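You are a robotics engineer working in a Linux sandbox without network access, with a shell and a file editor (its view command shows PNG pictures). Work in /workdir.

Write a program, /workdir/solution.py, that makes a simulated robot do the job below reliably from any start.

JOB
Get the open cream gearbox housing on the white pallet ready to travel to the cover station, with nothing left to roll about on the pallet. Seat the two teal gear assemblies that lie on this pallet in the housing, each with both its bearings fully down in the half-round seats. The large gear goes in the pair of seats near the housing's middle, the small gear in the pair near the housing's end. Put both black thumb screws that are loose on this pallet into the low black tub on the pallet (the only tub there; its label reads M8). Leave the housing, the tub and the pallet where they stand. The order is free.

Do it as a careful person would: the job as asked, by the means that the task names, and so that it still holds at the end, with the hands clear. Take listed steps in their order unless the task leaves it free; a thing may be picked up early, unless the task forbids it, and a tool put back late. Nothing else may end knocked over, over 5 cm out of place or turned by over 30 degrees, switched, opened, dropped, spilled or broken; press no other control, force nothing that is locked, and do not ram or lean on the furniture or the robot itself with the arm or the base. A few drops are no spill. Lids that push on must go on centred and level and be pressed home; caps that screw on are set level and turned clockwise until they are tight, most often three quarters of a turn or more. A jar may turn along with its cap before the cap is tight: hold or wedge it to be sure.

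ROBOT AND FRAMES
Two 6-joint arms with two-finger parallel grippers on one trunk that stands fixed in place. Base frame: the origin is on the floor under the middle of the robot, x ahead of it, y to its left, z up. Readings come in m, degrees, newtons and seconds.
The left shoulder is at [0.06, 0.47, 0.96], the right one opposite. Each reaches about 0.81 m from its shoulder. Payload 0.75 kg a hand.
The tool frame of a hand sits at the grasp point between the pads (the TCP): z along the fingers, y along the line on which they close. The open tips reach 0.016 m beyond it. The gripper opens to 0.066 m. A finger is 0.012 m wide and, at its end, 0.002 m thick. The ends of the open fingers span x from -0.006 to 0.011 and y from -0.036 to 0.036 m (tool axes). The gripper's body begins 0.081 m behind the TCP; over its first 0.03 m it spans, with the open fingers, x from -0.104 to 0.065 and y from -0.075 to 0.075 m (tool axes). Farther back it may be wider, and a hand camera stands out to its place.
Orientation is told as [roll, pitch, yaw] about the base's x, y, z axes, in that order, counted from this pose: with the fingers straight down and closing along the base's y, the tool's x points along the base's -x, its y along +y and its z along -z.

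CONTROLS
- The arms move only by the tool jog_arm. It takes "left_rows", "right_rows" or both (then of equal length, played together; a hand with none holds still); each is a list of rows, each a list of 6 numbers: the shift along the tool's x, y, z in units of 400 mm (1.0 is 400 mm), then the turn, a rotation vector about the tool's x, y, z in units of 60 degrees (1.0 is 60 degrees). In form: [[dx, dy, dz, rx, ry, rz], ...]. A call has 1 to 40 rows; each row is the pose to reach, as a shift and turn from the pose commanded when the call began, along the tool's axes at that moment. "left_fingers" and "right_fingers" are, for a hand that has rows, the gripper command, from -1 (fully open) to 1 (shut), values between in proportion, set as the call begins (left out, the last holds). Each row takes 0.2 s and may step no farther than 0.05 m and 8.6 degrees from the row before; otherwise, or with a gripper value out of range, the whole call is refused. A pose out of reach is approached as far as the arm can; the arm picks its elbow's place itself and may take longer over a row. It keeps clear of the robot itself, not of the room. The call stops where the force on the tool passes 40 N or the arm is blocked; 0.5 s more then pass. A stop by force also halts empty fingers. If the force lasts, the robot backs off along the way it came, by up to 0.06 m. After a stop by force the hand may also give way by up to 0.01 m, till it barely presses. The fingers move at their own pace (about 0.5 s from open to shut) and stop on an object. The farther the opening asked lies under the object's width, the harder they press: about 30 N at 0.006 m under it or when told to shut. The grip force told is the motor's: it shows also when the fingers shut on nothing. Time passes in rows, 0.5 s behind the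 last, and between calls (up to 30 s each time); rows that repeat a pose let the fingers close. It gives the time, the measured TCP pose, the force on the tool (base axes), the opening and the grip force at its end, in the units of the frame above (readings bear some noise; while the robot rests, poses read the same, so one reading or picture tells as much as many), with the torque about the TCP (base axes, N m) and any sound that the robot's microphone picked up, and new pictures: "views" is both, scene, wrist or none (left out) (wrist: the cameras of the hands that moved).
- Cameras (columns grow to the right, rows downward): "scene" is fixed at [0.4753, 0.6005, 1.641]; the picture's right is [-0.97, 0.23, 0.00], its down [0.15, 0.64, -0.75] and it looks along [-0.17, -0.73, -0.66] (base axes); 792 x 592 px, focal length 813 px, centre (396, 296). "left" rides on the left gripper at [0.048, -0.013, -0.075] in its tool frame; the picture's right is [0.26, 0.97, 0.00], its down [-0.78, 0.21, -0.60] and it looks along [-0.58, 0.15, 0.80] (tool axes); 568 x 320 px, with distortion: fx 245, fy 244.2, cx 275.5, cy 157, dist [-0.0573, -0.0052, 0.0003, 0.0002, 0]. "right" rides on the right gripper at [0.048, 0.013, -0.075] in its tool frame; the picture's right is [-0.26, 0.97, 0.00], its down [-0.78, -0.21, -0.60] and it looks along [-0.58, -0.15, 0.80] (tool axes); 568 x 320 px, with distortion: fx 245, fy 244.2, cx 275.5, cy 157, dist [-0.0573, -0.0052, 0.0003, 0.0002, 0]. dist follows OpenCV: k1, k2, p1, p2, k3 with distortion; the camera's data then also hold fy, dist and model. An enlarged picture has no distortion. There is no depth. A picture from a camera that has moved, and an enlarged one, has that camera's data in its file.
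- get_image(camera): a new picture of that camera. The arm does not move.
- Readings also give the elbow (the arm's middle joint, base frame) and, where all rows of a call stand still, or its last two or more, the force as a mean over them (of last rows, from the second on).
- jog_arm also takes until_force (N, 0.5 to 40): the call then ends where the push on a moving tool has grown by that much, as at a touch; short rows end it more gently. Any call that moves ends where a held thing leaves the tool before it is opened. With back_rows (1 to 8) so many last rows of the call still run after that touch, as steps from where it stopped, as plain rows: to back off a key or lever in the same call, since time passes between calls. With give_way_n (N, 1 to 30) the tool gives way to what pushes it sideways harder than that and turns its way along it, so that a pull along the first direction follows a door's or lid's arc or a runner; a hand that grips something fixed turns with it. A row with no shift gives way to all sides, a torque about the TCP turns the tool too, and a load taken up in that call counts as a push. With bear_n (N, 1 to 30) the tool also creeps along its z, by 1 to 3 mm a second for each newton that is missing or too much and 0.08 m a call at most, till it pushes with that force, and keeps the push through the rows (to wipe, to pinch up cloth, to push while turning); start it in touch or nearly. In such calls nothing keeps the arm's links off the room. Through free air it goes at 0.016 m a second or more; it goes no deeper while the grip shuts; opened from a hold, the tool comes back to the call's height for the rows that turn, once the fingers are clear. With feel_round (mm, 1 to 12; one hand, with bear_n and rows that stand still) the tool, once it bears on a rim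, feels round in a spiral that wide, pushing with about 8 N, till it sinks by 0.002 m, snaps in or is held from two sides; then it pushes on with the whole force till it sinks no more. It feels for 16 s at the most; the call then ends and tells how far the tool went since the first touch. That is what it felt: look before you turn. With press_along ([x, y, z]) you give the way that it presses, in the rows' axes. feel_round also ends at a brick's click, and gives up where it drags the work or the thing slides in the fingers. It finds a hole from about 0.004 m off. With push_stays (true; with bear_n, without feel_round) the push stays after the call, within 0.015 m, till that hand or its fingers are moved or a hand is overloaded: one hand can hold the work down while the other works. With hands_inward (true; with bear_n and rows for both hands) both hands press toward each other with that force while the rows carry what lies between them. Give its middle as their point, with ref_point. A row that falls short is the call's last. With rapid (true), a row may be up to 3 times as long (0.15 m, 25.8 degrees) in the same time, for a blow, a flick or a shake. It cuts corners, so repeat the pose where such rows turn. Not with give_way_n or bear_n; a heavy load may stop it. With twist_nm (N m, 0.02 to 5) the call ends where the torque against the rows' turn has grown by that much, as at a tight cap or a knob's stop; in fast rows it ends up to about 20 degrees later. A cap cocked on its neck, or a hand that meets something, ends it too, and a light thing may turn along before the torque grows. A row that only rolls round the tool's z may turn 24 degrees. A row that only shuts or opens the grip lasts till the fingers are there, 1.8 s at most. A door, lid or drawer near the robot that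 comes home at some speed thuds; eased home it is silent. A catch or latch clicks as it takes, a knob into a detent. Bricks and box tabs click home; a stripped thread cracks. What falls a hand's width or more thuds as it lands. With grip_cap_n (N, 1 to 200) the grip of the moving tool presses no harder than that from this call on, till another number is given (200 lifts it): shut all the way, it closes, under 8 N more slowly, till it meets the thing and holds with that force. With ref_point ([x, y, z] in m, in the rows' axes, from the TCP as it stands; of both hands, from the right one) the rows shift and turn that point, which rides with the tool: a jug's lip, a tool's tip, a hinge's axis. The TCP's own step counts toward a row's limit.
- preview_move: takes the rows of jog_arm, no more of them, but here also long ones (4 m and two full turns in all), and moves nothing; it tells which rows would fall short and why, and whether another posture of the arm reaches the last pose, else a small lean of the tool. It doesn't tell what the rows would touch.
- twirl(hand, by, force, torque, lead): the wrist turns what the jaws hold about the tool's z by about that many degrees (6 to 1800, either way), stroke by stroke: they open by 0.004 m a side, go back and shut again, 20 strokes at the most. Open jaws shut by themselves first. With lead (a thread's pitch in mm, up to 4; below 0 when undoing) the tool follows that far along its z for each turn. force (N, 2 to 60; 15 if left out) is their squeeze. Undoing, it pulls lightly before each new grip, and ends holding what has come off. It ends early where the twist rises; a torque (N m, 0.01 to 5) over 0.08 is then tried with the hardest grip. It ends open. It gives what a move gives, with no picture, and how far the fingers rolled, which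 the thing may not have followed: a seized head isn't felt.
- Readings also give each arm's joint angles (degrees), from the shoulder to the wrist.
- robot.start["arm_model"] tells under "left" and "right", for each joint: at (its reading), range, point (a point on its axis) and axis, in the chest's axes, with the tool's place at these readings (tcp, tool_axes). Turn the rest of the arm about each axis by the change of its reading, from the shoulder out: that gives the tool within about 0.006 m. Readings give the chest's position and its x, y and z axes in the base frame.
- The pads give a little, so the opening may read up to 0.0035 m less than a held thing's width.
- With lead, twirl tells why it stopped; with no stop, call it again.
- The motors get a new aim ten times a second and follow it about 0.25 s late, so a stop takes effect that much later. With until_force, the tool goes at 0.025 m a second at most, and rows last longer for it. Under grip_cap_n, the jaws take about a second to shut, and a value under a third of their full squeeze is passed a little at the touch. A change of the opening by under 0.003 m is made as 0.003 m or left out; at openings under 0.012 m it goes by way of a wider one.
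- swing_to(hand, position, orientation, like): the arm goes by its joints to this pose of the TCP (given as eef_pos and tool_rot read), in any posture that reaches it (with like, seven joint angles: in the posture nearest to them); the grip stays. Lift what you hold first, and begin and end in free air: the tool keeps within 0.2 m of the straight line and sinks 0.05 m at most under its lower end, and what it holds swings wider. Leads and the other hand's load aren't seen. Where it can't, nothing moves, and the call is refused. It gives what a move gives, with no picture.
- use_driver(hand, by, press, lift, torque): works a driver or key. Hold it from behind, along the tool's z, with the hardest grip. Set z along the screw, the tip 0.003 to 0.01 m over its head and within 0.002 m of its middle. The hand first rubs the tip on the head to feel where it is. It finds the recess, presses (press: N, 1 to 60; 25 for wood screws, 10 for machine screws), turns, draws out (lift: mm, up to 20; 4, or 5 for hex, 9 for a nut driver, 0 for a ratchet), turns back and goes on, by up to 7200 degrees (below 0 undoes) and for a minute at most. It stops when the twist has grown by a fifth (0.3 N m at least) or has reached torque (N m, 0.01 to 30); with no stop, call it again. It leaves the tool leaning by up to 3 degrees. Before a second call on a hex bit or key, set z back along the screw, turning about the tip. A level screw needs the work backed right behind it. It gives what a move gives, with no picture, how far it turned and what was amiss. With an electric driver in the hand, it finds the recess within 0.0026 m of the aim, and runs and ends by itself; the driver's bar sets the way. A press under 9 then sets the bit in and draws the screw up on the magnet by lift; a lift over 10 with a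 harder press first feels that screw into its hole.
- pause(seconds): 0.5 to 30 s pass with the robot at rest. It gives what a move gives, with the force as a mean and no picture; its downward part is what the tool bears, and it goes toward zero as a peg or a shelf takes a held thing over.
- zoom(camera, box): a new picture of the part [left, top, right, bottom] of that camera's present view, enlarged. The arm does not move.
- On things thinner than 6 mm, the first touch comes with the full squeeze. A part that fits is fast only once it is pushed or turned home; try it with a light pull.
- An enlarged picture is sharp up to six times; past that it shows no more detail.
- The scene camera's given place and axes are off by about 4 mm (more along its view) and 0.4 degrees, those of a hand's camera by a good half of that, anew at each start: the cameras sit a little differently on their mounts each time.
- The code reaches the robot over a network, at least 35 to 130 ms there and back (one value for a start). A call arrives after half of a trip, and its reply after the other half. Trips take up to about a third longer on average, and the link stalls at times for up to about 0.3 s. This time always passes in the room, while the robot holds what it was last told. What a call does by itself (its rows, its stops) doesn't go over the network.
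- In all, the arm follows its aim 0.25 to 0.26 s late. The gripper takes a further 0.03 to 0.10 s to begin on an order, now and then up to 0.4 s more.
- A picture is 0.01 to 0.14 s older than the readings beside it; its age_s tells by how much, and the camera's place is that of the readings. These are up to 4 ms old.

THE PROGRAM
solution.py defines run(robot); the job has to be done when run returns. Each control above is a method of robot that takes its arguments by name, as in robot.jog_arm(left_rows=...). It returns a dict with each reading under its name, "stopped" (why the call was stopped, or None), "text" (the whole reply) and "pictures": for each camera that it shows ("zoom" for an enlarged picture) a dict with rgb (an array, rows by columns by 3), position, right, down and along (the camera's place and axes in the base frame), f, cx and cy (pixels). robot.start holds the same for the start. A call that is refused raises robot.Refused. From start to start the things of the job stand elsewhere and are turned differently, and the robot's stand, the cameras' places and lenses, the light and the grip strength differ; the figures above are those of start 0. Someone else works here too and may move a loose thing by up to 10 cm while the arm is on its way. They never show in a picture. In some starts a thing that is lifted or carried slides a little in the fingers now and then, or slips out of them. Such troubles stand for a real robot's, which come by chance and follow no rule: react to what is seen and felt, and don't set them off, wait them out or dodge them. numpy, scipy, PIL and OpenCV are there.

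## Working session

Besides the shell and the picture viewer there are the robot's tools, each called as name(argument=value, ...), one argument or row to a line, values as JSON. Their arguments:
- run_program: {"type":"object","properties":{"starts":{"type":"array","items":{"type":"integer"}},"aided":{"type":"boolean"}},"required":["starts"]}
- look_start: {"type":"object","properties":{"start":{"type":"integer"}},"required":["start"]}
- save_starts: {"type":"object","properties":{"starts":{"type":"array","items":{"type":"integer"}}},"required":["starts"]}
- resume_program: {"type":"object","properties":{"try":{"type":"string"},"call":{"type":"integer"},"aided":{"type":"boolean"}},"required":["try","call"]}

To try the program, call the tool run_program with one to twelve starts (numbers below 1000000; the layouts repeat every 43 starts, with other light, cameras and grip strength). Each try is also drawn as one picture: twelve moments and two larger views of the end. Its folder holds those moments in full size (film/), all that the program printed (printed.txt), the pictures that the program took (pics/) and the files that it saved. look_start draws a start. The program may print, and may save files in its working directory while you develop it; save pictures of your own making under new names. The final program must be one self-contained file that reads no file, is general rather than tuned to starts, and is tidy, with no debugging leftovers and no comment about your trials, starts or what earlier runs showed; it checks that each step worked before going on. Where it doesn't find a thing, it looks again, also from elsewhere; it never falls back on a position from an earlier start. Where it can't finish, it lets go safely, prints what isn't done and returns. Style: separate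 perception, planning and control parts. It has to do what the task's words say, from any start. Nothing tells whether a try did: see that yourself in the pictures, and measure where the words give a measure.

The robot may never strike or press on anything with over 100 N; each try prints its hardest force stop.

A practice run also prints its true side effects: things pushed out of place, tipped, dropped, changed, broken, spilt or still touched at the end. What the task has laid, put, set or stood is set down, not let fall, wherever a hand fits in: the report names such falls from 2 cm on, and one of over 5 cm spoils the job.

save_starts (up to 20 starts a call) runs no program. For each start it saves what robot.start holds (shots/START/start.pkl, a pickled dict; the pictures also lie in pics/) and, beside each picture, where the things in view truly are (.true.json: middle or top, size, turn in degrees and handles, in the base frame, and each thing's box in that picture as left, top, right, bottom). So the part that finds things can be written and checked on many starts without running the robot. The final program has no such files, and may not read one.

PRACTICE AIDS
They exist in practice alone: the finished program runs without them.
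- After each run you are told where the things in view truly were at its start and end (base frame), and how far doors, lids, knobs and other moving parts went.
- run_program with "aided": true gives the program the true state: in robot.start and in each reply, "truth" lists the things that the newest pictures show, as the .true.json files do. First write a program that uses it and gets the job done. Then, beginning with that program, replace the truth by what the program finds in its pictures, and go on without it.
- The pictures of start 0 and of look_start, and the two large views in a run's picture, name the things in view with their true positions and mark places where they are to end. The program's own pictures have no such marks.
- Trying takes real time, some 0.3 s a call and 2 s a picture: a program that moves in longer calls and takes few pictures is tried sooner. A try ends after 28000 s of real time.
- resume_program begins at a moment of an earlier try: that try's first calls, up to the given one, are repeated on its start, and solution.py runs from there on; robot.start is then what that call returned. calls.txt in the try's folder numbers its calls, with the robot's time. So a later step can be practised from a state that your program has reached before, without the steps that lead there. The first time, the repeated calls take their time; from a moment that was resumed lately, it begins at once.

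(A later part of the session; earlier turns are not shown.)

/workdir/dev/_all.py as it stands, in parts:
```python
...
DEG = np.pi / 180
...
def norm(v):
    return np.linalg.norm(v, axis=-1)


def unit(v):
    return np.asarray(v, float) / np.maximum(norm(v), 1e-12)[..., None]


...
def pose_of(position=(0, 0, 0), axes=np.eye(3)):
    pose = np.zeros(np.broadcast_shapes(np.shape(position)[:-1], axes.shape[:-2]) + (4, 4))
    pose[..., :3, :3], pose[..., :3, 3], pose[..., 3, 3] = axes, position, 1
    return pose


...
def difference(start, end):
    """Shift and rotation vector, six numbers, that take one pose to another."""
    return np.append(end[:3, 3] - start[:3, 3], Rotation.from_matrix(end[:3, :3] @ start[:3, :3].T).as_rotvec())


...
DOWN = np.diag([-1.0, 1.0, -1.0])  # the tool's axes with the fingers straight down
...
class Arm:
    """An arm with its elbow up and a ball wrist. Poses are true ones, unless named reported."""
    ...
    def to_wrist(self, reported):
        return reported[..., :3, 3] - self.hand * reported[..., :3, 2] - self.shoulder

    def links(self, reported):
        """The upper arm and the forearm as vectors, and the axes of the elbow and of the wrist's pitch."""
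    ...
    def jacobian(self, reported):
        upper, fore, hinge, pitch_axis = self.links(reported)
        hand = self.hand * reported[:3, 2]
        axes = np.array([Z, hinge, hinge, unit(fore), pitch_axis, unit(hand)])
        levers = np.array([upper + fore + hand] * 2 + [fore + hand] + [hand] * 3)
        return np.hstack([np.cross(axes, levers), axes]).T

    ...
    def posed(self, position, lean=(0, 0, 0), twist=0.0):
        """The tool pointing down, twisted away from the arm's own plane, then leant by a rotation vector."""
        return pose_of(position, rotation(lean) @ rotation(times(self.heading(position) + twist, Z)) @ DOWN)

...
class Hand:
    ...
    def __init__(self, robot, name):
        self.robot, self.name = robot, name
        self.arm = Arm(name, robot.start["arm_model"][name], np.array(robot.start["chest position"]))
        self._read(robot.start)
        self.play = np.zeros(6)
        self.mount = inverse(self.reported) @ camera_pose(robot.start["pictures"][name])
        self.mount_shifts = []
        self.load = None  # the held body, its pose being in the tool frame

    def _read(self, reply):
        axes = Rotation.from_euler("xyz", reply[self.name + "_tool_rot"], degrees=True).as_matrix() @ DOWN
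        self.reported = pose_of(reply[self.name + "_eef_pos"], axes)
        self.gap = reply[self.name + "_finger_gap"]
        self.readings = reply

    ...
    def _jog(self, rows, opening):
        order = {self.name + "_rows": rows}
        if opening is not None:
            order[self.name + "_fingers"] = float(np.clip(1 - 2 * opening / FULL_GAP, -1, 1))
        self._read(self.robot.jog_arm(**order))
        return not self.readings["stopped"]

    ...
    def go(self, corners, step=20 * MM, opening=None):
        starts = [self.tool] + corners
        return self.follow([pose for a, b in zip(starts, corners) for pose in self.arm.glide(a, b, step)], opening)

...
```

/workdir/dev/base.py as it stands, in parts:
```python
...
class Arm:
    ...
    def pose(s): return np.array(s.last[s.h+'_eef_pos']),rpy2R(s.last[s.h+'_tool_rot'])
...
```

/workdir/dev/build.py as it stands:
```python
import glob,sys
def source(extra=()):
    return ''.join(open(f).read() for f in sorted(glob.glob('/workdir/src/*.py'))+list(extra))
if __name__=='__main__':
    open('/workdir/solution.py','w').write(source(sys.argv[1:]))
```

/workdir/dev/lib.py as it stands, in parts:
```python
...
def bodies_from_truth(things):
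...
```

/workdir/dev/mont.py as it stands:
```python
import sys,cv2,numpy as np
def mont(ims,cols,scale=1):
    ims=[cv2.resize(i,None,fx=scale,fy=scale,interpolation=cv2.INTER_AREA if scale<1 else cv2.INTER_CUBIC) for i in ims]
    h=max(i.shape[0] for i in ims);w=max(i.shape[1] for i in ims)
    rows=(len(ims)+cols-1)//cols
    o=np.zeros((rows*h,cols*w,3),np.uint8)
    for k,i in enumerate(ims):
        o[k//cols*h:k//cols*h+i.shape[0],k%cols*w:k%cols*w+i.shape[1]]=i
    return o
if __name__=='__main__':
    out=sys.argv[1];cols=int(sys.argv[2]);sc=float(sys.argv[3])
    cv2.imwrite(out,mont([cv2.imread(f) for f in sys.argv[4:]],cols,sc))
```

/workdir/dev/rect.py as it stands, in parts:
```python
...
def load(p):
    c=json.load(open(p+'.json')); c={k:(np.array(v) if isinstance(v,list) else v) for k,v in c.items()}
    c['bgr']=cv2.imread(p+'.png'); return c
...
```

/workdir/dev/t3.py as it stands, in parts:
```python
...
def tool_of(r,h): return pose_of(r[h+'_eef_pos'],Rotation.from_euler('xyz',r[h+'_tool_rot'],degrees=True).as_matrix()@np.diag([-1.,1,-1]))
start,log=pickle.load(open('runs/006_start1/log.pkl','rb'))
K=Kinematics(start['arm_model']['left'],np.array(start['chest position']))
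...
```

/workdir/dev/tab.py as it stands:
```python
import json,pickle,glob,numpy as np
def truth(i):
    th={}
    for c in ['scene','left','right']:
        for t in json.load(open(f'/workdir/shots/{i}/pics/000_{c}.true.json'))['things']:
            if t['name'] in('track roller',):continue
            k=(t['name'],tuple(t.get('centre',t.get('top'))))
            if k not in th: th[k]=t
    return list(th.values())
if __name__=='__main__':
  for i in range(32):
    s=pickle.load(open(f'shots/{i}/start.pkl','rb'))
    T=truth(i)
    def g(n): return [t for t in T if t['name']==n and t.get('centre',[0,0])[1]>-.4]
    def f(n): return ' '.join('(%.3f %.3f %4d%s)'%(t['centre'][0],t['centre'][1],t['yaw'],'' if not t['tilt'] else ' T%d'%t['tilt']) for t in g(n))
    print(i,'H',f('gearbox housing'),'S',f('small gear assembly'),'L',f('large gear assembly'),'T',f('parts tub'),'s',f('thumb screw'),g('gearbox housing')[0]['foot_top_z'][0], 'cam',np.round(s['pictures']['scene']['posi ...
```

View /workdir/dev/m1.png

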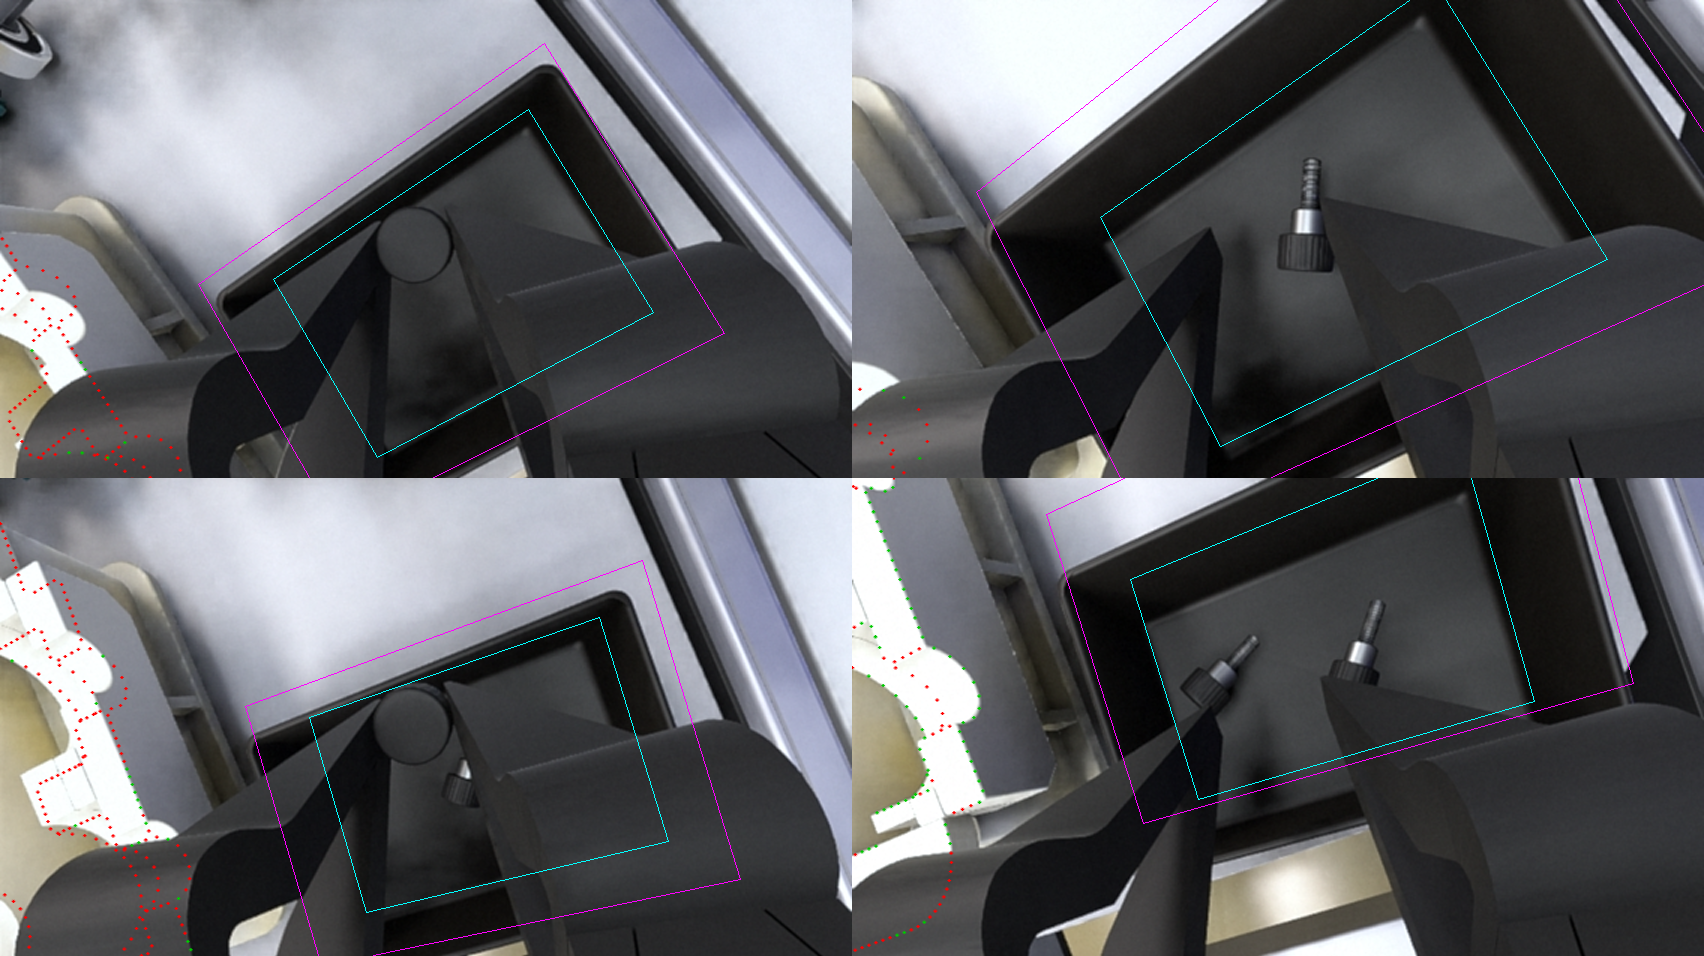

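```bash
cd /workdir && cat > dev/t2.py <<'EOF'
from lib import *
def tool_of(r,h): return pose_of(r[h+'_eef_pos'],Rotation.from_euler('xyz',r[h+'_tool_rot'],degrees=True).as_matrix()@np.diag([-1.,1,-1]))
start,log=pickle.load(open('runs/006_start1/log.pkl','rb'))
K=Arm('left',start['arm_model']['left'],np.array(start['chest position']))
E=[];TAU=[]
for k,(T,r,p) in enumerate(log):
    R=tool_of(r,'left'); J=K.jacobian(R)
    E.append(np.linalg.solve(J,difference(R,T))); TAU.append(J.T@np.r_[r['left_ft_force'],r['left_torque']])
E=np.array(E);TAU=np.array(TAU)
for j in range(6):
    a,b=np.polyfit(E[:,j],TAU[:,j],1); print(j,a,b,np.std(TAU[:,j]-a*E[:,j]-b),TAU[:,j].min(),TAU[:,j].max(),E[:,j].min()/DEG,E[:,j].max()/DEG)
import matplotlib; matplotlib.use('Agg'); import matplotlib.pyplot as plt
f,ax=plt.subplots(1,6,figsize=(16,3))
for j in range(6): ax[j].plot(E[:,j]/DEG,TAU[:,j],'.')
plt.savefig('dev/m2.png')
EOF
python dev/t2.py; sed -n 1,12p runs/008_start4/calls.txt; python - <<'EOF'
import pickle
s,log=pickle.load(open('/workdir/runs/006_start1/log.pkl','rb'))
print(s['text'][:1500])
EOF
```

```text
0 -28.558139998169494 -0.121454050449986 1.5804059977340807 -2.86975 2.803529999999999 -0.5936701773334983 0.26466554915057233
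1 -2.296896391282575 1.164393916619634 1.7441698195230302 -2.137958544107879 4.629878692740482 -1.758341631732637 0.8924516848277991
2 -352.79021614921993 -1.1437638613277419 2.56334035598268 -5.69568169430483 6.119411951311141 -1.2752751329709027 0.9272350991361844
3 0.2855338428523022 0.2340023066970486 0.45672003098262426 -0.643233751477299 1.0134102512528436 -0.3006325043133551 0.8265383879174103
4 59.9641432909564 0.4637552910658788 2.8600257131721327 -4.938198088901297 4.516793243248688 -1.0283333549963662 0.5095522357589914
5 1.1983030892485464 0.011016891463023442 0.03509608335859588 -0.08423167933559288 0.08419254680113997 -0.8462500656805849 0.3899845831906753
1 5.1 s jog_arm
2 6.7 s jog_arm
3 11.6 s jog_arm
4 13.0 s jog_arm
5 13.1 s zoom
6 22.5 s jog_arm
7 25.3 s jog_arm
8 25.3 s zoom
9 27.1 s jog_arm
10 27.1 s zoom
11 28.4 s jog_arm
12 29.4 s jog_arm
time_s: 0.0
left_eef_pos: [0.2751, 0.0946, 1.1589]
left_tool_rot: [0.7, 0.3, 0.0]
left_ft_force: [0.9, -1.2, 0.9]
left_torque: [0.05, 0.04, 0.0]
left_finger_gap: 0.0659
left_gripper_force: 0.0
left_joint angles: [60.2, 23.4, 0.0, 37.2, 0.0, 120.2, 60.2]
left_elbow: [0.1461, 0.319, 1.2121]
right_eef_pos: [0.2762, -0.0907, 1.1594]
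right_tool_rot: [-0.6, 0.3, 0.1]
right_ft_force: [0.2, -0.5, -0.2]
right_torque: [-0.03, 0.0, -0.02]
right_finger_gap: 0.0659
right_gripper_force: 0.1
right_joint angles: [60.3, 24.9, 0.0, 34.6, 0.0, 121.2, 60.2]
right_elbow: [0.149, -0.313, 1.2069]
chest position: [-0.0001, 0.0, 0.9601]
chest axes: [[1.0, 0.0, 0.0], [0.0, 1.0, 0.0], [0.0, 0.0, 1.0]]Traceback (most recent call last):
  File "/workdir/dev/t2.py", line 12, in <module>
    import matplotlib; matplotlib.use('Agg'); import matplotlib.pyplot as plt
    ^^^^^^^^^^^^^^^^^
ModuleNotFoundError: No module named 'matplotlib'
```

```bash
cd /workdir && sed -i '/matplotlib/,$d' dev/t2.py && cat >> dev/t2.py <<'EOF'
for k in range(1,30):
    r=log[k][1]; R=tool_of(r,'left'); J=K.jacobian(R); dq=np.linalg.solve(J,difference(tool_of(log[k-1][1],'left'),R))/DEG
    print(np.array(r['left_ft_force']),np.array(r['left_torque']),'tau',TAU[k].round(1),'lag',(E[k]/DEG).round(1),'dq',dq.round(1))
EOF
python dev/t2.py | tail -29
```

```text
[-11.2  13.3  -4.5] [ 0.04  0.18 -0.18] tau [-1.   0.9  4.5  0.5  3.6  0. ] lag [-0.5  0.6 -0.4  0.4 -0.4 -0.4] dq [-0.5  0.4 -1.2  0.8  0.9 -1. ]
[ 0.7 -0.1  3.5] [ 0.28  0.18 -0.17] tau [ 0.1 -1.6 -1.1 -0.2 -0.   0. ] lag [-0.4  0.4 -0.   0.1 -0.4 -0.1] dq [-0.1  0.1 -0.1 -0.  -0.2  0. ]
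[-16.5  14.1  -7.7] [-0.09 -0.32  0.22] tau [-2.7  1.9  5.8  0.6  4.2  0. ] lag [-0.1  0.8 -0.7 -0.  -0.1  0. ] dq [ 0.8  1.7 -2.7 -0.4  1.9  0.2]
[-15.5  15.   -6.6] [-0.07 -0.15  0.11] tau [-2.   1.4  5.5  0.6  4.2  0. ] lag [-0.4  0.7 -0.7  0.3  0.1 -0.2] dq [ 0.   0.1 -0.2  0.   0.1 -0. ]
[-10.9   9.2  -4.7] [-0.07 -0.12  0.08] tau [-1.9  1.1  3.7  0.3  2.8  0. ] lag [-0.3  0.7 -0.6  0.1  0.1 -0.1] dq [-0.   0.  -0.1  0.   0.   0. ]
[-14.6  14.6  -7.7] [ 0.09  0.21 -0.16] tau [-2.   2.4  6.1  0.6  4.5 -0. ] lag [-0.4  0.5 -0.2  0.4 -1.  -0.3] dq [ 0.   0.  -0.9 -0.1  0.1 -0.4]
[-3.9  3.1 -3.7] [-0.23 -0.13  0.13] tau [-0.6  1.3  1.9  0.2  0.9 -0. ] lag [-0.2  0.  -0.5  0.7  0.1 -0.8] dq [-0.  -0.  -0.1  0.1  0.  -0.2]
[-7.1  8.4 -5.4] [-0.2  -0.05  0.06] tau [-0.4  1.7  3.4  0.5  2.1 -0. ] lag [-0.2 -0.1 -0.5  0.1  0.1 -0.1] dq [-0.1  0.1 -0.2  0.9  0.2 -1.1]
[12.7 -9.9  6.6] [ 0.3   0.13 -0.18] tau [ 2.4 -2.1 -4.8 -0.3 -3.1  0. ] lag [-0.2 -0.4 -0.2 -0.  -0.1 -0. ] dq [-0.2  0.2  3.9 -2.2 -3.7  3.2]
[ 16.1 -14.1   4.3] [ 0.23  0.11 -0.18] tau [ 2.6 -0.5 -4.9 -0.2 -3.9  0.1] lag [-0.3 -1.1 -0.   0.2 -0.3 -0.1] dq [-0.1 -0.   1.1 -0.1 -0.9  0. ]
[ 16.6 -15.3   4.2] [ 0.15  0.27 -0.23] tau [ 2.5 -0.3 -5.1 -0.5 -4.  -0. ] lag [-0.2 -1.3 -0.2  0.3  0.1 -0.6] dq [-0.3 -0.   0.3  0.1 -0.3  0.1]
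[ 9.2 -8.1 -2.3] [-0.24 -0.12  0.1 ] tau [ 1.8  2.1 -1.3  0.2 -2.3 -0. ] lag [-0.2 -1.4 -0.4  0.3  0.5 -0.2] dq [-1.2 -1.3  0.   2.9  0.9 -3.4]
[ 9.6 -9.3 -1.9] [-0.07 -0.17  0.09] tau [ 1.6  2.1 -1.6  0.3 -2.4  0. ] lag [-0.1 -1.2 -0.3 -0.2  0.3 -0. ] dq [-0.2 -0.1  0.1  0.2  0.1 -0.3]
[-4.5  4.3 -9.1] [-0.2  -0.2   0.17] tau [-0.5  4.3  4.3  0.8  1.5 -0. ] lag [-0.  -1.  -0.6 -0.3  0.2  0. ] dq [-0.  -0.  -0.3 -0.   0.4 -0.2]
[-0.5 -0.9 -4.7] [-0.05 -0.29  0.2 ] tau [-0.3  2.4  1.5  0.5  0.   0. ] lag [ 0.1 -0.9 -0.5 -0.1  0.4 -0.1] dq [ 1.5  0.1 -0.3 -2.8  1.8  3.2]
[-1.8  0.9 -6.1] [-0.09 -0.27  0.17] tau [-0.4  3.   2.4  0.6  0.5  0.1] lag [-0.  -1.4 -0.2  0.1 -0.3 -0. ] dq [ 0.  -0.1  0.2 -0.1  0.8  0.1]
[ 7.6 -6.  -1. ] [ 0.1   0.12 -0.07] tau [ 1.5  1.6 -1.   0.2 -1.5 -0. ] lag [-0.2 -1.6  0.2  0.3 -0.5 -0.2] dq [-0.   0.1 -0.2 -0.   0.1  0. ]
[  9.  -10.1   6. ] [ 0.31  0.15 -0.18] tau [ 0.6 -1.8 -4.1 -0.6 -2.4  0. ] lag [ 0.1 -0.4  0.5 -0.2 -0.6  0.4] dq [ 0.4 -0.   0.1 -1.3 -2.   1.8]
[ 0.6 -2.5 -1.4] [-0.05 -0.25  0.21] tau [-0.4  0.8 -0.   0.1 -0.5  0. ] lag [-0.  -0.6 -0.   0.4 -0.2 -0.3] dq [ 0.3 -0.   0.2 -0.1 -0.2  0.1]
[ 9.  -8.8  3.3] [0.11 0.01 0.02] tau [ 1.2 -0.6 -3.2 -0.3 -2.4 -0. ] lag [-0.2 -0.7  0.2  0.4 -0.3 -0.4] dq [ 0.  0. -0.  0.  0.  0.]
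[ 3.2 -2.1  0.7] [ 0.14  0.27 -0.24] tau [ 0.6  0.3 -0.6 -0.  -0.4 -0. ] lag [-0.2 -0.4 -0.1  0.1 -0.3 -0.1] dq [-1.2  0.  -0.   1.  -0.3 -1.3]
[-9.   8.  -7.2] [-0.14 -0.22  0.14] tau [-1.4  2.7  4.4  0.7  2.4  0. ] lag [ 0.1 -0.3 -0.6  0.1  0.  -0.2] dq [ 0.3 -0.  -0.1 -0.1  0.8  0.1]
[-8.5  7.1 -6.8] [-0.16 -0.19  0.14] tau [-1.5  2.5  4.1  0.6  2.2  0. ] lag [ 0.2 -0.4 -0.4 -0.3 -0.2  0. ] dq [ 0.   0.  -0.1  0.   0.1 -0. ]
[-14.7  15.9  -8.2] [-0.22 -0.07  0.1 ] tau [-1.5  2.1  6.1  0.8  4.2 -0. ] lag [-0.1  0.8 -0.9  0.3  0.3 -0.1] dq [-0.   0.2 -2.6  1.3  1.6 -0.5]
[-5.   4.6  2.6] [ 0.13 -0.03  0.  ] tau [-0.8 -2.1  0.  -0.2  1.1  0. ] lag [-0.1  0.6  0.2 -0.2 -0.4  0.3] dq [-0.   0.1 -0.1  0.1  0.1  0.4]
[ 8.4 -6.3  6.2] [ 0.31  0.18 -0.18] tau [ 1.7 -2.1 -3.6 -0.3 -2.   0. ] lag [-0.2  0.2 -0.  -0.1 -0.2  0.2] dq [-0.1  0.   0.8 -0.1 -0.3  0.2]
[ 16.1 -16.8   4.1] [ 0.29  0.12 -0.18] tau [ 1.7 -0.2 -5.4 -0.5 -4.   0.1] lag [ 0.1 -1.2 -0.2  0.3 -0.1 -0.2] dq [ 0.   0.2  4.5 -0.9 -4.5  0.1]
[ 6.1 -7.2 -3.9] [-0.21 -0.13  0.14] tau [ 0.6  2.7 -0.4  0.1 -1.6 -0. ] lag [ 0.2 -1.3 -0.4  0.1  0.1 -0.2] dq [-0.  -0.   0.1  0.7  0.3 -0.7]
[-1.1 -0.5 -6.3] [-0.23 -0.12  0.13] tau [-0.5  3.3  2.3  0.3  0.3 -0. ] lag [ 0.1 -0.8 -1.1  0.2  0.3 -0.2] dq [ 0.  -0.  -0.   0.   0.1 -0. ]
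```

```bash
cd /workdir && cat > dev/t2b.py <<'EOF'
from lib import *
import re
st=pickle.load(open('shots/4/start.pkl','rb'))
A={h:Arm(h,st['arm_model'][h],np.array(st['chest position'])) for h in('left','right')}
M=pickle.load(open('runs/008_start4/moves.pkl','rb'))
F=[np.array(re.search(r'F \[(.*?)\]',l).group(1).split(),float) for l in open('runs/008_start4/log.txt') if 'move' in l]
for (h,a,t,b,p0,p1,n,load),f in zip(M,F):
    K=A[h]; up,fo,hi,_=K.links(b); Jw=np.cross([Z,hi,hi],[up+fo,up+fo,fo])
    dq=np.linalg.solve(K.jacobian(b),difference(a,b))/DEG
    if n<9: print(h[0],int(load),n,'spare %3d'%(1000*(.606-norm(up+fo))),'|F| %2d'%norm(f),'tau',(Jw@f).round(1),'dq',dq[:3].round(1))
EOF
python dev/t2b.py
```

```text
r 0 5 spare 187 |F| 11 tau [ 0.3 -1.4  1.8] dq [-18.5   6.6  -3.6]
l 0 4 spare 185 |F| 13 tau [-0.5 -1.6  1.9] dq [13.8  5.4 -2.7]
r 0 5 spare  86 |F| 23 tau [ 0.4  3.4 -1.9] dq [-2.   0.6  8.7]
r 0 3 spare  89 |F|  5 tau [ 0.2 -2.8 -1.7] dq [-1.6  0.8  1.3]
r 0 2 spare  88 |F| 17 tau [ 0.3 -2.7  1.4] dq [-0.2  1.4 -0.3]
r 1 5 spare  79 |F|  8 tau [0.5 4.2 2. ] dq [-0.1 -0.5 -2.7]
r 1 7 spare  40 |F| 23 tau [-0.3  1.4 -1.9] dq [-0.8  0.9 10. ]
r 1 2 spare  43 |F| 25 tau [-0.4 -1.9 -3.8] dq [ 0.2 -0.6  1.5]
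r 1 2 spare  43 |F|  8 tau [-1.4 -3.7 -2.4] dq [ 0.  -0.1  0. ]
r 1 1 spare  43 |F| 12 tau [-1.1 -6.6 -3.1] dq [0.3 0.3 0. ]
r 0 7 spare  53 |F| 25 tau [ 0.5  4.9 -0.6] dq [-1.9 -4.9  4.2]
r 0 5 spare 143 |F| 14 tau [-0.  -1.6  2. ] dq [  4.4  12.  -11.6]
r 0 5 spare 149 |F|  6 tau [ 0.3 -2.3 -2. ] dq [-0.6  4.8  1.6]
r 0 3 spare 156 |F|  6 tau [ 0.6 -2.5 -2. ] dq [-1.5  1.9  2.2]
r 0 2 spare 157 |F|  6 tau [ 0.6 -2.1 -2. ] dq [-0.2  1.1  0.3]
r 1 5 spare 147 |F|  8 tau [0.4 3.6 2.3] dq [-0.2 -1.6 -2.5]
r 1 7 spare  34 |F| 31 tau [ 0.4  4.5 -0.8] dq [-0.9 -1.4 13.5]
r 0 7 spare  38 |F| 12 tau [0.5 4.7 1.3] dq [-2.7 -4.5  0.6]
l 0 4 spare 114 |F|  7 tau [-0.1 -2.3 -2.2] dq [0.4 0.8 5.6]
l 0 4 spare 124 |F|  8 tau [ 0.4 -2.3 -2.4] dq [-1.5  1.7  3.1]
l 0 2 spare 126 |F|  6 tau [ 0.  -2.3 -2.1] dq [0.4 1.  0.4]
l 1 5 spare 116 |F| 12 tau [0.4 5.6 3.8] dq [ 0.  -0.3 -3.1]
l 1 4 spare  24 |F| 29 tau [ 1.   3.5 -0.7] dq [-1.  -0.1  4.7]
l 1 1 spare  28 |F| 39 tau [-0.3  6.2 -0.4] dq [ 0.5 -0.4  3. ]
l 1 1 spare  28 |F| 12 tau [-0.3  6.6  3.8] dq [ 0.3 -0.6 -0.2]
l 1 2 spare  32 |F| 35 tau [ 0.6  5.  -0.9] dq [-0.2 -0.6  2.7]
l 1 1 spare  32 |F| 26 tau [-0.6  1.1  3.1] dq [-0.   0.  -0.4]
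l 1 2 spare  34 |F|  4 tau [-0.3 -1.2 -1. ] dq [0.2 0.3 1. ]
l 1 1 spare  35 |F|  9 tau [ 0.2 -1.  -1.5] dq [-0.2  0.1  0.7]
l 1 2 spare  39 |F| 30 tau [-0.5  2.5 -2. ] dq [ 0.  -0.1  2.2]
l 1 1 spare  40 |F| 32 tau [-0.3  2.5 -2.3] dq [ 0.1 -0.3  0.5]
l 0 8 spare  46 |F| 29 tau [-0.4  4.1 -1.3] dq [ 2.9 -6.   1.4]
l 0 5 spare  46 |F| 18 tau [ 0.5 -2.9  0.7] dq [-2.6  4.9 -1.3]
l 0 4 spare  45 |F| 17 tau [ 0.2 -2.3  0.9] dq [-2.1  2.6 -0.5]
l 0 1 spare  44 |F| 27 tau [ 0.8 -2.5  1.9] dq [-0.6  0.9 -0.5]
l 0 1 spare  43 |F| 24 tau [ 0.5 -1.9  1.8] dq [-0.3  0.1 -0.5]
l 0 1 spare  43 |F|  4 tau [-0.7 -0.4  0.3] dq [ 0.6  0.  -0.1]
l 0 1 spare  44 |F| 20 tau [ 0.7  1.3 -1.6] dq [-0.3 -0.   0.4]
l 0 1 spare  42 |F| 12 tau [-0.9  1.9  2.2] dq [-0.  -0.  -0.7]
l 1 5 spare  36 |F| 15 tau [-0.   4.3  3.5] dq [-0.  -0.1 -3.2]
l 1 1 spare  68 |F| 26 tau [ 0.7  6.5 -0.1] dq [-1.5 -0.5  0.3]
l 1 2 spare  63 |F| 27 tau [ 0.7 -0.2  3.5] dq [-0.9 -0.2 -1.8]
l 1 2 spare  60 |F| 26 tau [-0.5 -2.5  2.2] dq [ 0.1  0.9 -1. ]
l 1 1 spare  60 |F| 20 tau [ 0.1 -2.6  1.3] dq [0.2 0.8 0. ]
l 1 1 spare  60 |F|  7 tau [0.6 2.8 0.7] dq [-0.1  0.1 -0.3]
l 1 1 spare  65 |F| 26 tau [ 0.9  1.1 -3.1] dq [-0.1 -0.8  2. ]
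l 1 1 spare  64 |F| 10 tau [ 1.5 -5.2 -2.4] dq [ 0.2  0.2 -0.1]
l 1 1 spare  65 |F|  8 tau [ 1.7 -4.3 -2. ] dq [-0.2  1.   0.1]
l 1 1 spare  65 |F|  5 tau [ 1.   0.8 -0.2] dq [-0.2  0.3 -0. ]
l 1 2 spare  72 |F| 25 tau [ 0.8  1.6 -2.8] dq [ 0.1 -1.1  3. ]
l 1 1 spare  76 |F| 13 tau [ 0.3 -2.5 -3.2] dq [-0.1 -0.   1.5]
l 0 8 spare  75 |F|  9 tau [-0.4  4.3  2.8] dq [ 3.3 -4.3 -1.9]
```

```bash
cd /workdir
cat > dev/e5.py <<'EOF'


import pickle
class H(Hand):
    def raw(s,T,step=.02,hold=0):
        d=difference(s.aim,T); n=int(max(1,np.ceil(norm(d[:3])/step),np.ceil(norm(d[3:])/DEG/6)))
        A=s.aim[:3,:3].T; a=s.reported
        ok=s._jog([(np.r_[A@d[:3]/.4,A@d[3:]/DEG/60]*min(1,(k+1)/n)).tolist() for k in range(n+hold)],None)
        s.log.append((s.tag,a,T,s.reported,np.array(s.readings[s.name+'_ft_force']),s.readings['stopped'],n))
        s.aim=T if ok else s.reported
        return ok
def run(robot):
    L,R=[H(robot,h) for h in('left','right')]; out={}
    for h in(L,R): h.aim=h.reported; h.log=out[h.name]=[]; h.tag='go'
    for h,s in((R,-1),(L,1)): h.raw(pose_of([.2,s*.6,1.15],DOWN))
    for h,s in((L,1),(R,-1)):
        u=unit([1,-s*.8,0]); ax=h.arm.posed(h.arm.shoulder+u,-45*DEG*np.cross(Z,u),s*90*DEG)[:3,:3]
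        def at(sp,z=.29): return pose_of(h.arm.shoulder+u*np.sqrt((.606-sp)**2-z*z)+z*Z+.2*ax[:,2],ax)
        h.tag='go'; h.raw(at(.12)); h.raw(at(.06))
        h.tag='step'
        for sp in(.04,.03,.022,.016,.011,.007,.004,.007,.011,.016,.022,.03,.04,.06): h.raw(at(sp))
        for tag,st in(('slow',.004),('fast',.02)):
            h.tag=tag
            for sp in(.008,.06): h.raw(at(sp),st)
        h.tag='go'; h.raw(at(.12)); h.raw(pose_of([.2,s*.6,1.15],DOWN))
    pickle.dump((robot.start,out),open('log.pkl','wb'))
EOF
python dev/build.py dev/e5.py && python -c "import solution"
```

```text
(no output)
```

run_program(
  starts=[4,7],
  aided=true,
)

```text
start 4: the program ran to its end; ended at 82 s after 46 calls; force stops 3, the hardest at 40 N; side effects: none; picture: runs/009_start4/film.png
truly, at the start (base frame, m): small gear assembly middle [0.423, 0.128, 0.944], turned 180.0 degrees; near housing's input seat top [0.395, -0.093, 0.974], turned 180.0 degrees; large gear assembly middle [0.573, 0.103, 0.966], turned 180.0 degrees; near housing's output seat top [0.395, -0.027, 0.974], turned 180.0 degrees; thumb screw middle [0.301, 0.019, 0.937], turned 160.0 degrees; parts tub middle [0.56, -0.101, 0.946], turned -4.0 degrees; thumb screw middle [0.292, -0.119, 0.937], turned -91.0 degrees; gearbox housing middle [0.395, -0.04, 0.959], turned 180.0 degrees; input shaft middle [0.427, 0.128, 0.944], turned to -0.0 degrees (shut 0.0, open 360.0); track roller middle [0.31, 0.154, 0.88], turned to 0.0 degrees (shut 0.0, open 360.0); track roller middle [0.31, -0.164, 0.88], turned to 0.0 degrees (shut 0.0, open 360.0); track roller middle [0.31, 0.2, 0.88], turned to 0.0 degrees (shut 0.0, open 360.0); track roller middle [0.31, -0.21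, 0.88], turned to 0.0 degrees (shut 0.0, open 360.0); track roller middle [0.31, 0.245, 0.88], turned to 0.0 degrees (shut 0.0, open 360.0); track roller middle [0.31, -0.255, 0.88], turned to 0.0 degrees (shut 0.0, open 360.0); workpiece pallet middle [0.473, -0.007, 0.907], turned 180.0 degrees
truly, at the end (base frame, m): small gear assembly middle [0.423, 0.128, 0.944], turned 180.0 degrees; near housing's input seat top [0.395, -0.093, 0.974], turned 180.0 degrees; large gear assembly middle [0.573, 0.103, 0.966], turned 180.0 degrees; near housing's output seat top [0.395, -0.027, 0.974], turned 180.0 degrees; thumb screw middle [0.301, 0.019, 0.937], turned 160.0 degrees; parts tub middle [0.56, -0.101, 0.946], turned -4.0 degrees; thumb screw middle [0.292, -0.119, 0.937], turned -91.0 degrees; gearbox cover middle [0.414, -0.718, 1.029], turned -180.0 degrees; track roller middle [0.31, -0.574, 0.88], turned to -0.0 degrees (shut 0.0, open 360.0); track roller middle [0.31, -0.528, 0.88], turned to 0.0 degrees (shut 0.0, open 360.0); gearbox housing middle [0.414, -0.718, 0.959], turned 180.0 degrees; track roller middle [0.31, -0.483, 0.88], turned to 0.0 degrees (shut 0.0, open 360.0); track roller middle [0.31, -0.437, 0.88], turned to 0.0 degrees (shut 0.0, open 360.0); track roller middle [0.31, -0.392, 0.88], turned to 0.0 degrees (shut 0.0, open 360.0); workpiece pallet middle [0.473, -0.728, 0.907], turned 180.0 degrees; track roller middle [0.31, -0.346, 0.88], turned to 0.0 degrees (shut 0.0, open 360.0)
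truly, parts that move: input shaft turns from 0 (shut) to 360 (open) degrees: -0 at the start, -0 to -0 on the way, -0 at the end; track roller turns from 0 (shut) to 360 (open) degrees: 0 at the start, 0 to 0 on the way, 0 at the end; track roller turns from 0 (shut) to 360 (open) degrees: 0 at the start, 0 to 0 on the way, 0 at the end; track roller turns from 0 (shut) to 360 (open) degrees: 0 at the start, 0 to 0 on the way, 0 at the end; track roller turns from 0 (shut) to 360 (open) degrees: 0 at the start, 0 to 0 on the way, 0 at the end; track roller turns from 0 (shut) to 360 (open) degrees: 0 at the start, 0 to 0 on the way, 0 at the end; track roller turns from 0 (shut) to 360 (open) degrees: 0 at the start, 0 to 0 on the way, 0 at the end; track roller turns from 0 (shut) to 360 (open) degrees: -0 at the start, -0 to -0 on the way, -0 at the end

start 7: the program ran to its end; ended at 86 s after 46 calls; force stops 1, the hardest at 40 N; side effects: none; picture: runs/009_start7/film.png
truly, at the start (base frame, m): small gear assembly middle [0.423, 0.127, 0.944], turned 180.0 degrees; near housing's input seat top [0.395, -0.093, 0.974], turned 180.0 degrees; large gear assembly middle [0.573, 0.102, 0.966], turned 180.0 degrees; near housing's output seat top [0.395, -0.027, 0.974], turned 180.0 degrees; thumb screw middle [0.299, 0.058, 0.937], turned -24.0 degrees; parts tub middle [0.557, -0.146, 0.946], turned 180.0 degrees; thumb screw middle [0.302, -0.108, 0.937], turned 148.0 degrees; gearbox housing middle [0.395, -0.041, 0.959], turned 180.0 degrees; input shaft middle [0.427, 0.127, 0.944], turned to -0.0 degrees (shut 0.0, open 360.0); track roller middle [0.31, 0.154, 0.88], turned to 0.0 degrees (shut 0.0, open 360.0); track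 roller middle [0.31, -0.165, 0.88], turned to 0.0 degrees (shut 0.0, open 360.0); track roller middle [0.31, 0.199, 0.88], turned to 0.0 degrees (shut 0.0, open 360.0); track roller middle [0.31, -0.21, 0.88], turned to 0.0 degrees (shut 0.0, open 360.0); track roller middle [0.31, 0.245, 0.88], turned to 0.0 degrees (shut 0.0, open 360.0); track roller middle [0.31, -0.256, 0.88], turned to 0.0 degrees (shut 0.0, open 360.0); track roller middle [0.31, -0.301, 0.88], turned to 0.0 degrees (shut 0.0, open 360.0)
truly, at the end (base frame, m): small gear assembly middle [0.423, 0.127, 0.944], turned 180.0 degrees; near housing's input seat top [0.395, -0.093, 0.974], turned 180.0 degrees; large gear assembly middle [0.573, 0.102, 0.966], turned 180.0 degrees; near housing's output seat top [0.395, -0.027, 0.974], turned 180.0 degrees; thumb screw middle [0.299, 0.058, 0.937], turned -24.0 degrees; parts tub middle [0.557, -0.146, 0.946], turned 180.0 degrees; thumb screw middle [0.302, -0.108, 0.937], turned 148.0 degrees; gearbox cover middle [0.414, -0.719, 1.029], turned 180.0 degrees; track roller middle [0.31, -0.574, 0.88], turned to -0.0 degrees (shut 0.0, open 360.0); track roller middle [0.31, -0.529, 0.88], turned to 0.0 degrees (shut 0.0, open 360.0); gearbox housing middle [0.414, -0.719, 0.959], turned 180.0 degrees; track roller middle [0.31, -0.483, 0.88], turned to 0.0 degrees (shut 0.0, open 360.0); track roller middle [0.31, -0.438, 0.88], turned to 0.0 degrees (shut 0.0, open 360.0); track roller middle [0.31, -0.392, 0.88], turned to 0.0 degrees (shut 0.0, open 360.0); track roller middle [0.31, -0.347, 0.88], turned to 0.0 degrees (shut 0.0, open 360.0); workpiece pallet middle [0.473, -0.728, 0.907], turned 180.0 degrees
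truly, parts that move: input shaft turns from 0 (shut) to 360 (open) degrees: -0 at the start, -0 to -0 on the way, -0 at the end; track roller turns from 0 (shut) to 360 (open) degrees: 0 at the start, 0 to 0 on the way, 0 at the end; track roller turns from 0 (shut) to 360 (open) degrees: 0 at the start, 0 to 0 on the way, 0 at the end; track roller turns from 0 (shut) to 360 (open) degrees: 0 at the start, 0 to 0 on the way, 0 at the end; track roller turns from 0 (shut) to 360 (open) degrees: 0 at the start, 0 to 0 on the way, 0 at the end; track roller turns from 0 (shut) to 360 (open) degrees: 0 at the start, 0 to 0 on the way, 0 at the end; track roller turns from 0 (shut) to 360 (open) degrees: 0 at the start, 0 to 0 on the way, 0 at the end; track roller turns from 0 (shut) to 360 (open) degrees: 0 at the start, 0 to 0 on the way, 0 at the end
```

```bash
cd /workdir && cat > dev/t7.py <<'EOF'
from lib import *
for s in(4,7):
  st,out=pickle.load(open(f'runs/009_start{s}/log.pkl','rb'))
  for h,log in out.items():
    K=Arm(h,st['arm_model'][h],np.array(st['chest position']))
    for tag,a,T,b,f,stop,n in log:
        up,fo,hi,_=K.links(b); Jw=np.cross([Z,hi,hi],[up+fo,up+fo,fo])
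        lag=np.linalg.solve(K.jacobian(b),difference(b,T))/DEG
        sp=lambda p:1000*(.6059-norm(K.to_wrist(p)))
        if (s,h) in((4,'left'),(7,'right')) or stop or tag in('slow','fast'): print(s,h[0],tag,n,'spare %3d->%3d aim %3d'%(sp(a),sp(b),sp(T)),'|F| %2d'%norm(f),'tau',(Jw@f).round(1),'lag',lag.round(1),(stop or '')[:30],(stop or '')[110:])
EOF
python dev/t7.py
```

```text
4 l go 25 spare  37->175 aim 171 |F| 13 tau [-0.1 -1.4  2.2] lag [-1.3 -0.2 -0.9  1.  -0.3 -1.2]  
4 l go 27 spare 175->120 aim 119 |F| 17 tau [ 0.3 -1.9  2.1] lag [-0.7  0.6 -0.1  1.2 -1.  -1. ]  
4 l go 4 spare 120-> 60 aim  59 |F| 23 tau [ 0.4 -1.8  2.2] lag [-0.4  0.5 -0.3  0.9 -0.5 -0.5]  
4 l step 2 spare  60-> 41 aim  39 |F| 29 tau [ 0.2 -2.   2.2] lag [-0.4  0.7 -1.1  0.9  0.2 -0.4]  
4 l step 1 spare  41-> 32 aim  29 |F| 31 tau [-0.  -1.7  2.2] lag [-0.3  0.9 -1.3  0.8  0.2 -0.3]  
4 l step 1 spare  32-> 23 aim  21 |F| 33 tau [ 0.  -1.8  1.8] lag [-0.3  0.7 -1.1  0.8  0.2 -0.3]  
4 l step 1 spare  23-> 16 aim  15 |F| 35 tau [ 0.  -2.1  1.4] lag [-0.4  0.2 -0.2  0.9 -0.4 -0.4]  
4 l step 1 spare  16-> 10 aim  10 |F| 36 tau [-0.  -2.2  0.9] lag [-0.3 -0.2  0.8  0.8 -0.8 -0.3]  
4 l step 1 spare  10->  7 aim   6 |F| 36 tau [ 0.2 -1.9  0.7] lag [-0.3  0.3 -0.2  0.8 -0.2 -0.1]  
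4 l step 1 spare   7->  3 aim   3 |F| 31 tau [ 0.3 -2.  -0. ] lag [-0.3 -0.3  1.   0.7 -0.9 -0.1]  
4 l step 1 spare   3->  5 aim   6 |F| 26 tau [ 0.3  1.7 -0.2] lag [-0.3 -2.1  2.3  0.7 -1.4 -0.1]  
4 l step 1 spare   5->  9 aim  10 |F| 11 tau [-0.2 -0.6  0.3] lag [-0.3 -3.   1.6  0.6 -0.9 -0. ] stopped in row 1 (left hand):  stop); the commanded pose is now the measured one
4 l step 2 spare   9-> 14 aim  15 |F| 36 tau [-0.1 -2.   1.4] lag [-0.  -3.2  1.7  0.2 -1.   0.1] stopped in row 2 (left hand):  stop); the commanded pose is now the measured one
4 l step 2 spare  14-> 20 aim  21 |F| 38 tau [ 0.   3.6 -1.2] lag [-0.1 -2.8  1.3  0.2 -0.4  0. ]  
4 l step 1 spare  20-> 27 aim  29 |F| 36 tau [-0.3  4.1 -1.2] lag [-0.  -3.   1.8 -0.  -0.8  0.2]  
4 l step 1 spare  27-> 38 aim  39 |F| 32 tau [-0.6  3.7 -1.5] lag [-0.  -2.6  1.  -0.  -0.3  0.2]  
4 l step 2 spare  38-> 57 aim  59 |F| 28 tau [-0.4  3.5 -1.8] lag [-0.1 -2.5  1.   0.  -0.3  0.1]  
4 l slow 16 spare  57->  7 aim   7 |F| 19 tau [ 0.6 -2.1 -0.1] lag [-0.2 -0.2  0.1  0.1 -0.1 -0.1]  
4 l slow 16 spare   7-> 14 aim  59 |F| 35 tau [-0.1 -2.   1.4] lag [ -0.1 -24.3  40.5  -0.1 -17.7  -0. ] stopped in row 4 (left hand):  stop); the commanded pose is now the measured one
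4 l fast 2 spare  14->  9 aim   7 |F| 36 tau [ 0.2 -2.   0.9] lag [-0.1  0.7 -1.6 -0.1  0.9  0.1]  
4 l fast 4 spare   9-> 57 aim  59 |F| 28 tau [ 0.2  3.6 -1.7] lag [ 0.  -2.4  1.2 -0.2 -0.4  0.2]  
4 l go 4 spare  57->119 aim 119 |F| 20 tau [ 0.5  3.  -2.1] lag [ 0.1 -1.7  0.2 -0.3  0.1  0.3]  
4 l go 27 spare 119->176 aim 171 |F| 14 tau [-0.1 -1.   2.6] lag [-0.9  0.3 -1.3  1.4  0.6 -0.6]  
4 r slow 16 spare  58->  7 aim   7 |F| 32 tau [ 0.2 -2.2  0.5] lag [ 0.2  0.1  0.2 -0.4 -0.6  0.2]  
4 r slow 16 spare   7-> 59 aim  59 |F| 26 tau [-0.1  3.7 -1.6] lag [ 0.3 -1.9  0.3 -0.6 -0.6  0.4]  
4 r fast 4 spare  59->  7 aim   7 |F| 30 tau [-0.1 -2.   0.5] lag [ 0.2  0.2 -0.1 -0.5 -0.6  0.2]  
4 r fast 4 spare   7-> 57 aim  59 |F| 25 tau [-0.2  3.1 -1.7] lag [ 0.3 -2.2  1.  -0.6 -1.   0.4]  
7 l step 1 spare   9-> 11 aim  15 |F|  1 tau [ 0.  -0.4 -0.3] lag [-0.1 -4.5  4.6  0.4 -2.1  0.3] stopped in row 1 (left hand):  stop); the commanded pose is now the measured one
7 l slow 16 spare  58->  7 aim   7 |F| 35 tau [ 0.3 -1.3  1. ] lag [ 0.   0.6  0.2  0.  -0.2  0.1]  
7 l slow 16 spare   7-> 59 aim  59 |F| 28 tau [-0.1  3.2 -2. ] lag [-0.  -1.   0.3  0.2 -0.3 -0.1]  
7 l fast 4 spare  59->  7 aim   7 |F| 33 tau [ 0.1 -1.5  0.8] lag [ 0.1  0.3  0.7 -0.  -0.4  0.2]  
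7 l fast 4 spare   7-> 58 aim  59 |F| 26 tau [ 0.7  3.  -1.9] lag [ 0.  -1.1  0.4  0.1 -0.3 -0. ]  
7 r go 24 spare  38->174 aim 172 |F| 10 tau [ 0.3 -1.1  1.6] lag [ 1.4  0.2 -0.7 -1.  -0.4  1.3]  
7 r go 27 spare 174->120 aim 119 |F| 15 tau [-0.6 -2.3  1.6] lag [-0.   0.9 -0.1 -0.2 -1.2  0.2]  
7 r go 4 spare 120-> 62 aim  59 |F| 21 tau [ 0.6 -1.6  2. ] lag [ 0.   1.  -1.  -0.5  0.1  0.3]  
7 r step 2 spare  62-> 41 aim  39 |F| 24 tau [-0.1 -2.   1.7] lag [ 0.1  0.9 -0.7 -0.6 -0.   0.4]  
7 r step 1 spare  41-> 31 aim  29 |F| 26 tau [-0.2 -2.1  1.4] lag [ 0.1  1.  -0.8 -0.5 -0.1  0.3]  
7 r step 1 spare  31-> 23 aim  21 |F| 28 tau [ 0.3 -1.9  1.4] lag [ 0.1  1.  -0.9 -0.6 -0.1  0.4]  
7 r step 1 spare  23-> 16 aim  15 |F| 30 tau [-0.1 -2.   1.1] lag [ 0.1  0.9 -0.6 -0.6 -0.2  0.4]  
7 r step 1 spare  16-> 11 aim  10 |F| 30 tau [-0.5 -1.9  0.8] lag [ 0.1  0.6 -0.2 -0.5 -0.3  0.2]  
7 r step 1 spare  11->  6 aim   6 |F| 29 tau [-0.6 -1.8  0.4] lag [ 0.1  0.1  0.8 -0.5 -0.9  0.2]  
7 r step 1 spare   6->  1 aim   3 |F| 19 tau [ 0.  -2.  -0.5] lag [ 0.1 -1.7  5.1 -0.5 -2.9  0.1]  
7 r step 1 spare   1->  4 aim   6 |F| 23 tau [-0.3  1.6 -0.1] lag [ 0.1 -2.7  3.5 -0.5 -2.5  0.2]  
7 r step 1 spare   4->  9 aim  10 |F| 36 tau [-0.1  4.4  0.3] lag [ 0.1 -2.7  1.9 -0.4 -1.6  0.1]  
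7 r step 1 spare   9-> 14 aim  15 |F| 37 tau [-0.2  3.5 -0.7] lag [ 0.1 -2.6  1.6 -0.4 -1.4  0.1]  
7 r step 1 spare  14-> 21 aim  21 |F| 35 tau [-0.2  3.9 -0.8] lag [ 0.1 -2.1  0.6 -0.3 -0.8  0.1]  
7 r step 1 spare  21-> 28 aim  29 |F| 32 tau [-0.1  4.  -0.9] lag [ 0.1 -2.4  1.2 -0.3 -1.1  0.1]  
7 r step 1 spare  28-> 37 aim  39 |F| 29 tau [-0.4  3.5 -1.3] lag [ 0.1 -2.3  1.2 -0.4 -1.   0.1]  
7 r step 2 spare  37-> 57 aim  59 |F| 25 tau [ 0.1  3.7 -1.3] lag [ 0.1 -2.3  1.3 -0.3 -1.  -0. ]  
7 r slow 16 spare  57->  7 aim   7 |F| 30 tau [-0.4 -1.8  0.5] lag [ 0.1  0.1  0.7 -0.2 -0.7  0. ]  
7 r slow 16 spare   7-> 58 aim  59 |F| 25 tau [-0.4  4.  -1.2] lag [ 0.  -1.8  0.6 -0.1 -0.9 -0.2]  
7 r fast 4 spare  58->  6 aim   7 |F| 29 tau [-0.3 -2.1  0.2] lag [ 0.  -0.5  2.3 -0.2 -1.5 -0. ]  
7 r fast 4 spare   6-> 59 aim  59 |F| 25 tau [-0.5  3.5 -1.5] lag [-0.  -1.7  0.2 -0.  -0.5 -0.3]  
7 r go 4 spare  59->117 aim 119 |F| 19 tau [-0.2  3.2 -1.7] lag [-0.2 -1.3  0.8  0.1 -1.  -0.4]  
7 r go 27 spare 117->174 aim 172 |F| 11 tau [ 0.2 -1.4  1.6] lag [ 2.2  0.6 -0.6 -1.3 -0.9  1.6]  
```

```bash
cd /workdir && cat > dev/t6.py <<'EOF'
from lib import *
from tab import truth
import glob
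B=bodies_from_truth(truth(4))
F=sorted(glob.glob('runs/008_start4/pics/*zoom.png')); ims=[]
for k in (5,7,14,15):
    im=cv2.imread(F[k+1]); im=(np.clip(im/110.,0,1)**.8*255).astype(np.uint8)
    ims.append(cv2.resize(im,None,fx=1.6,fy=1.6,interpolation=cv2.INTER_CUBIC))
cv2.imwrite('dev/m1.png',mont(ims,2))
im=cv2.imread(F[0]); cv2.imwrite('dev/m2.png',cv2.resize(im,None,fx=1.5,fy=1.5,interpolation=cv2.INTER_CUBIC))
EOF
python dev/t6.py
```

```text
(no output)
```

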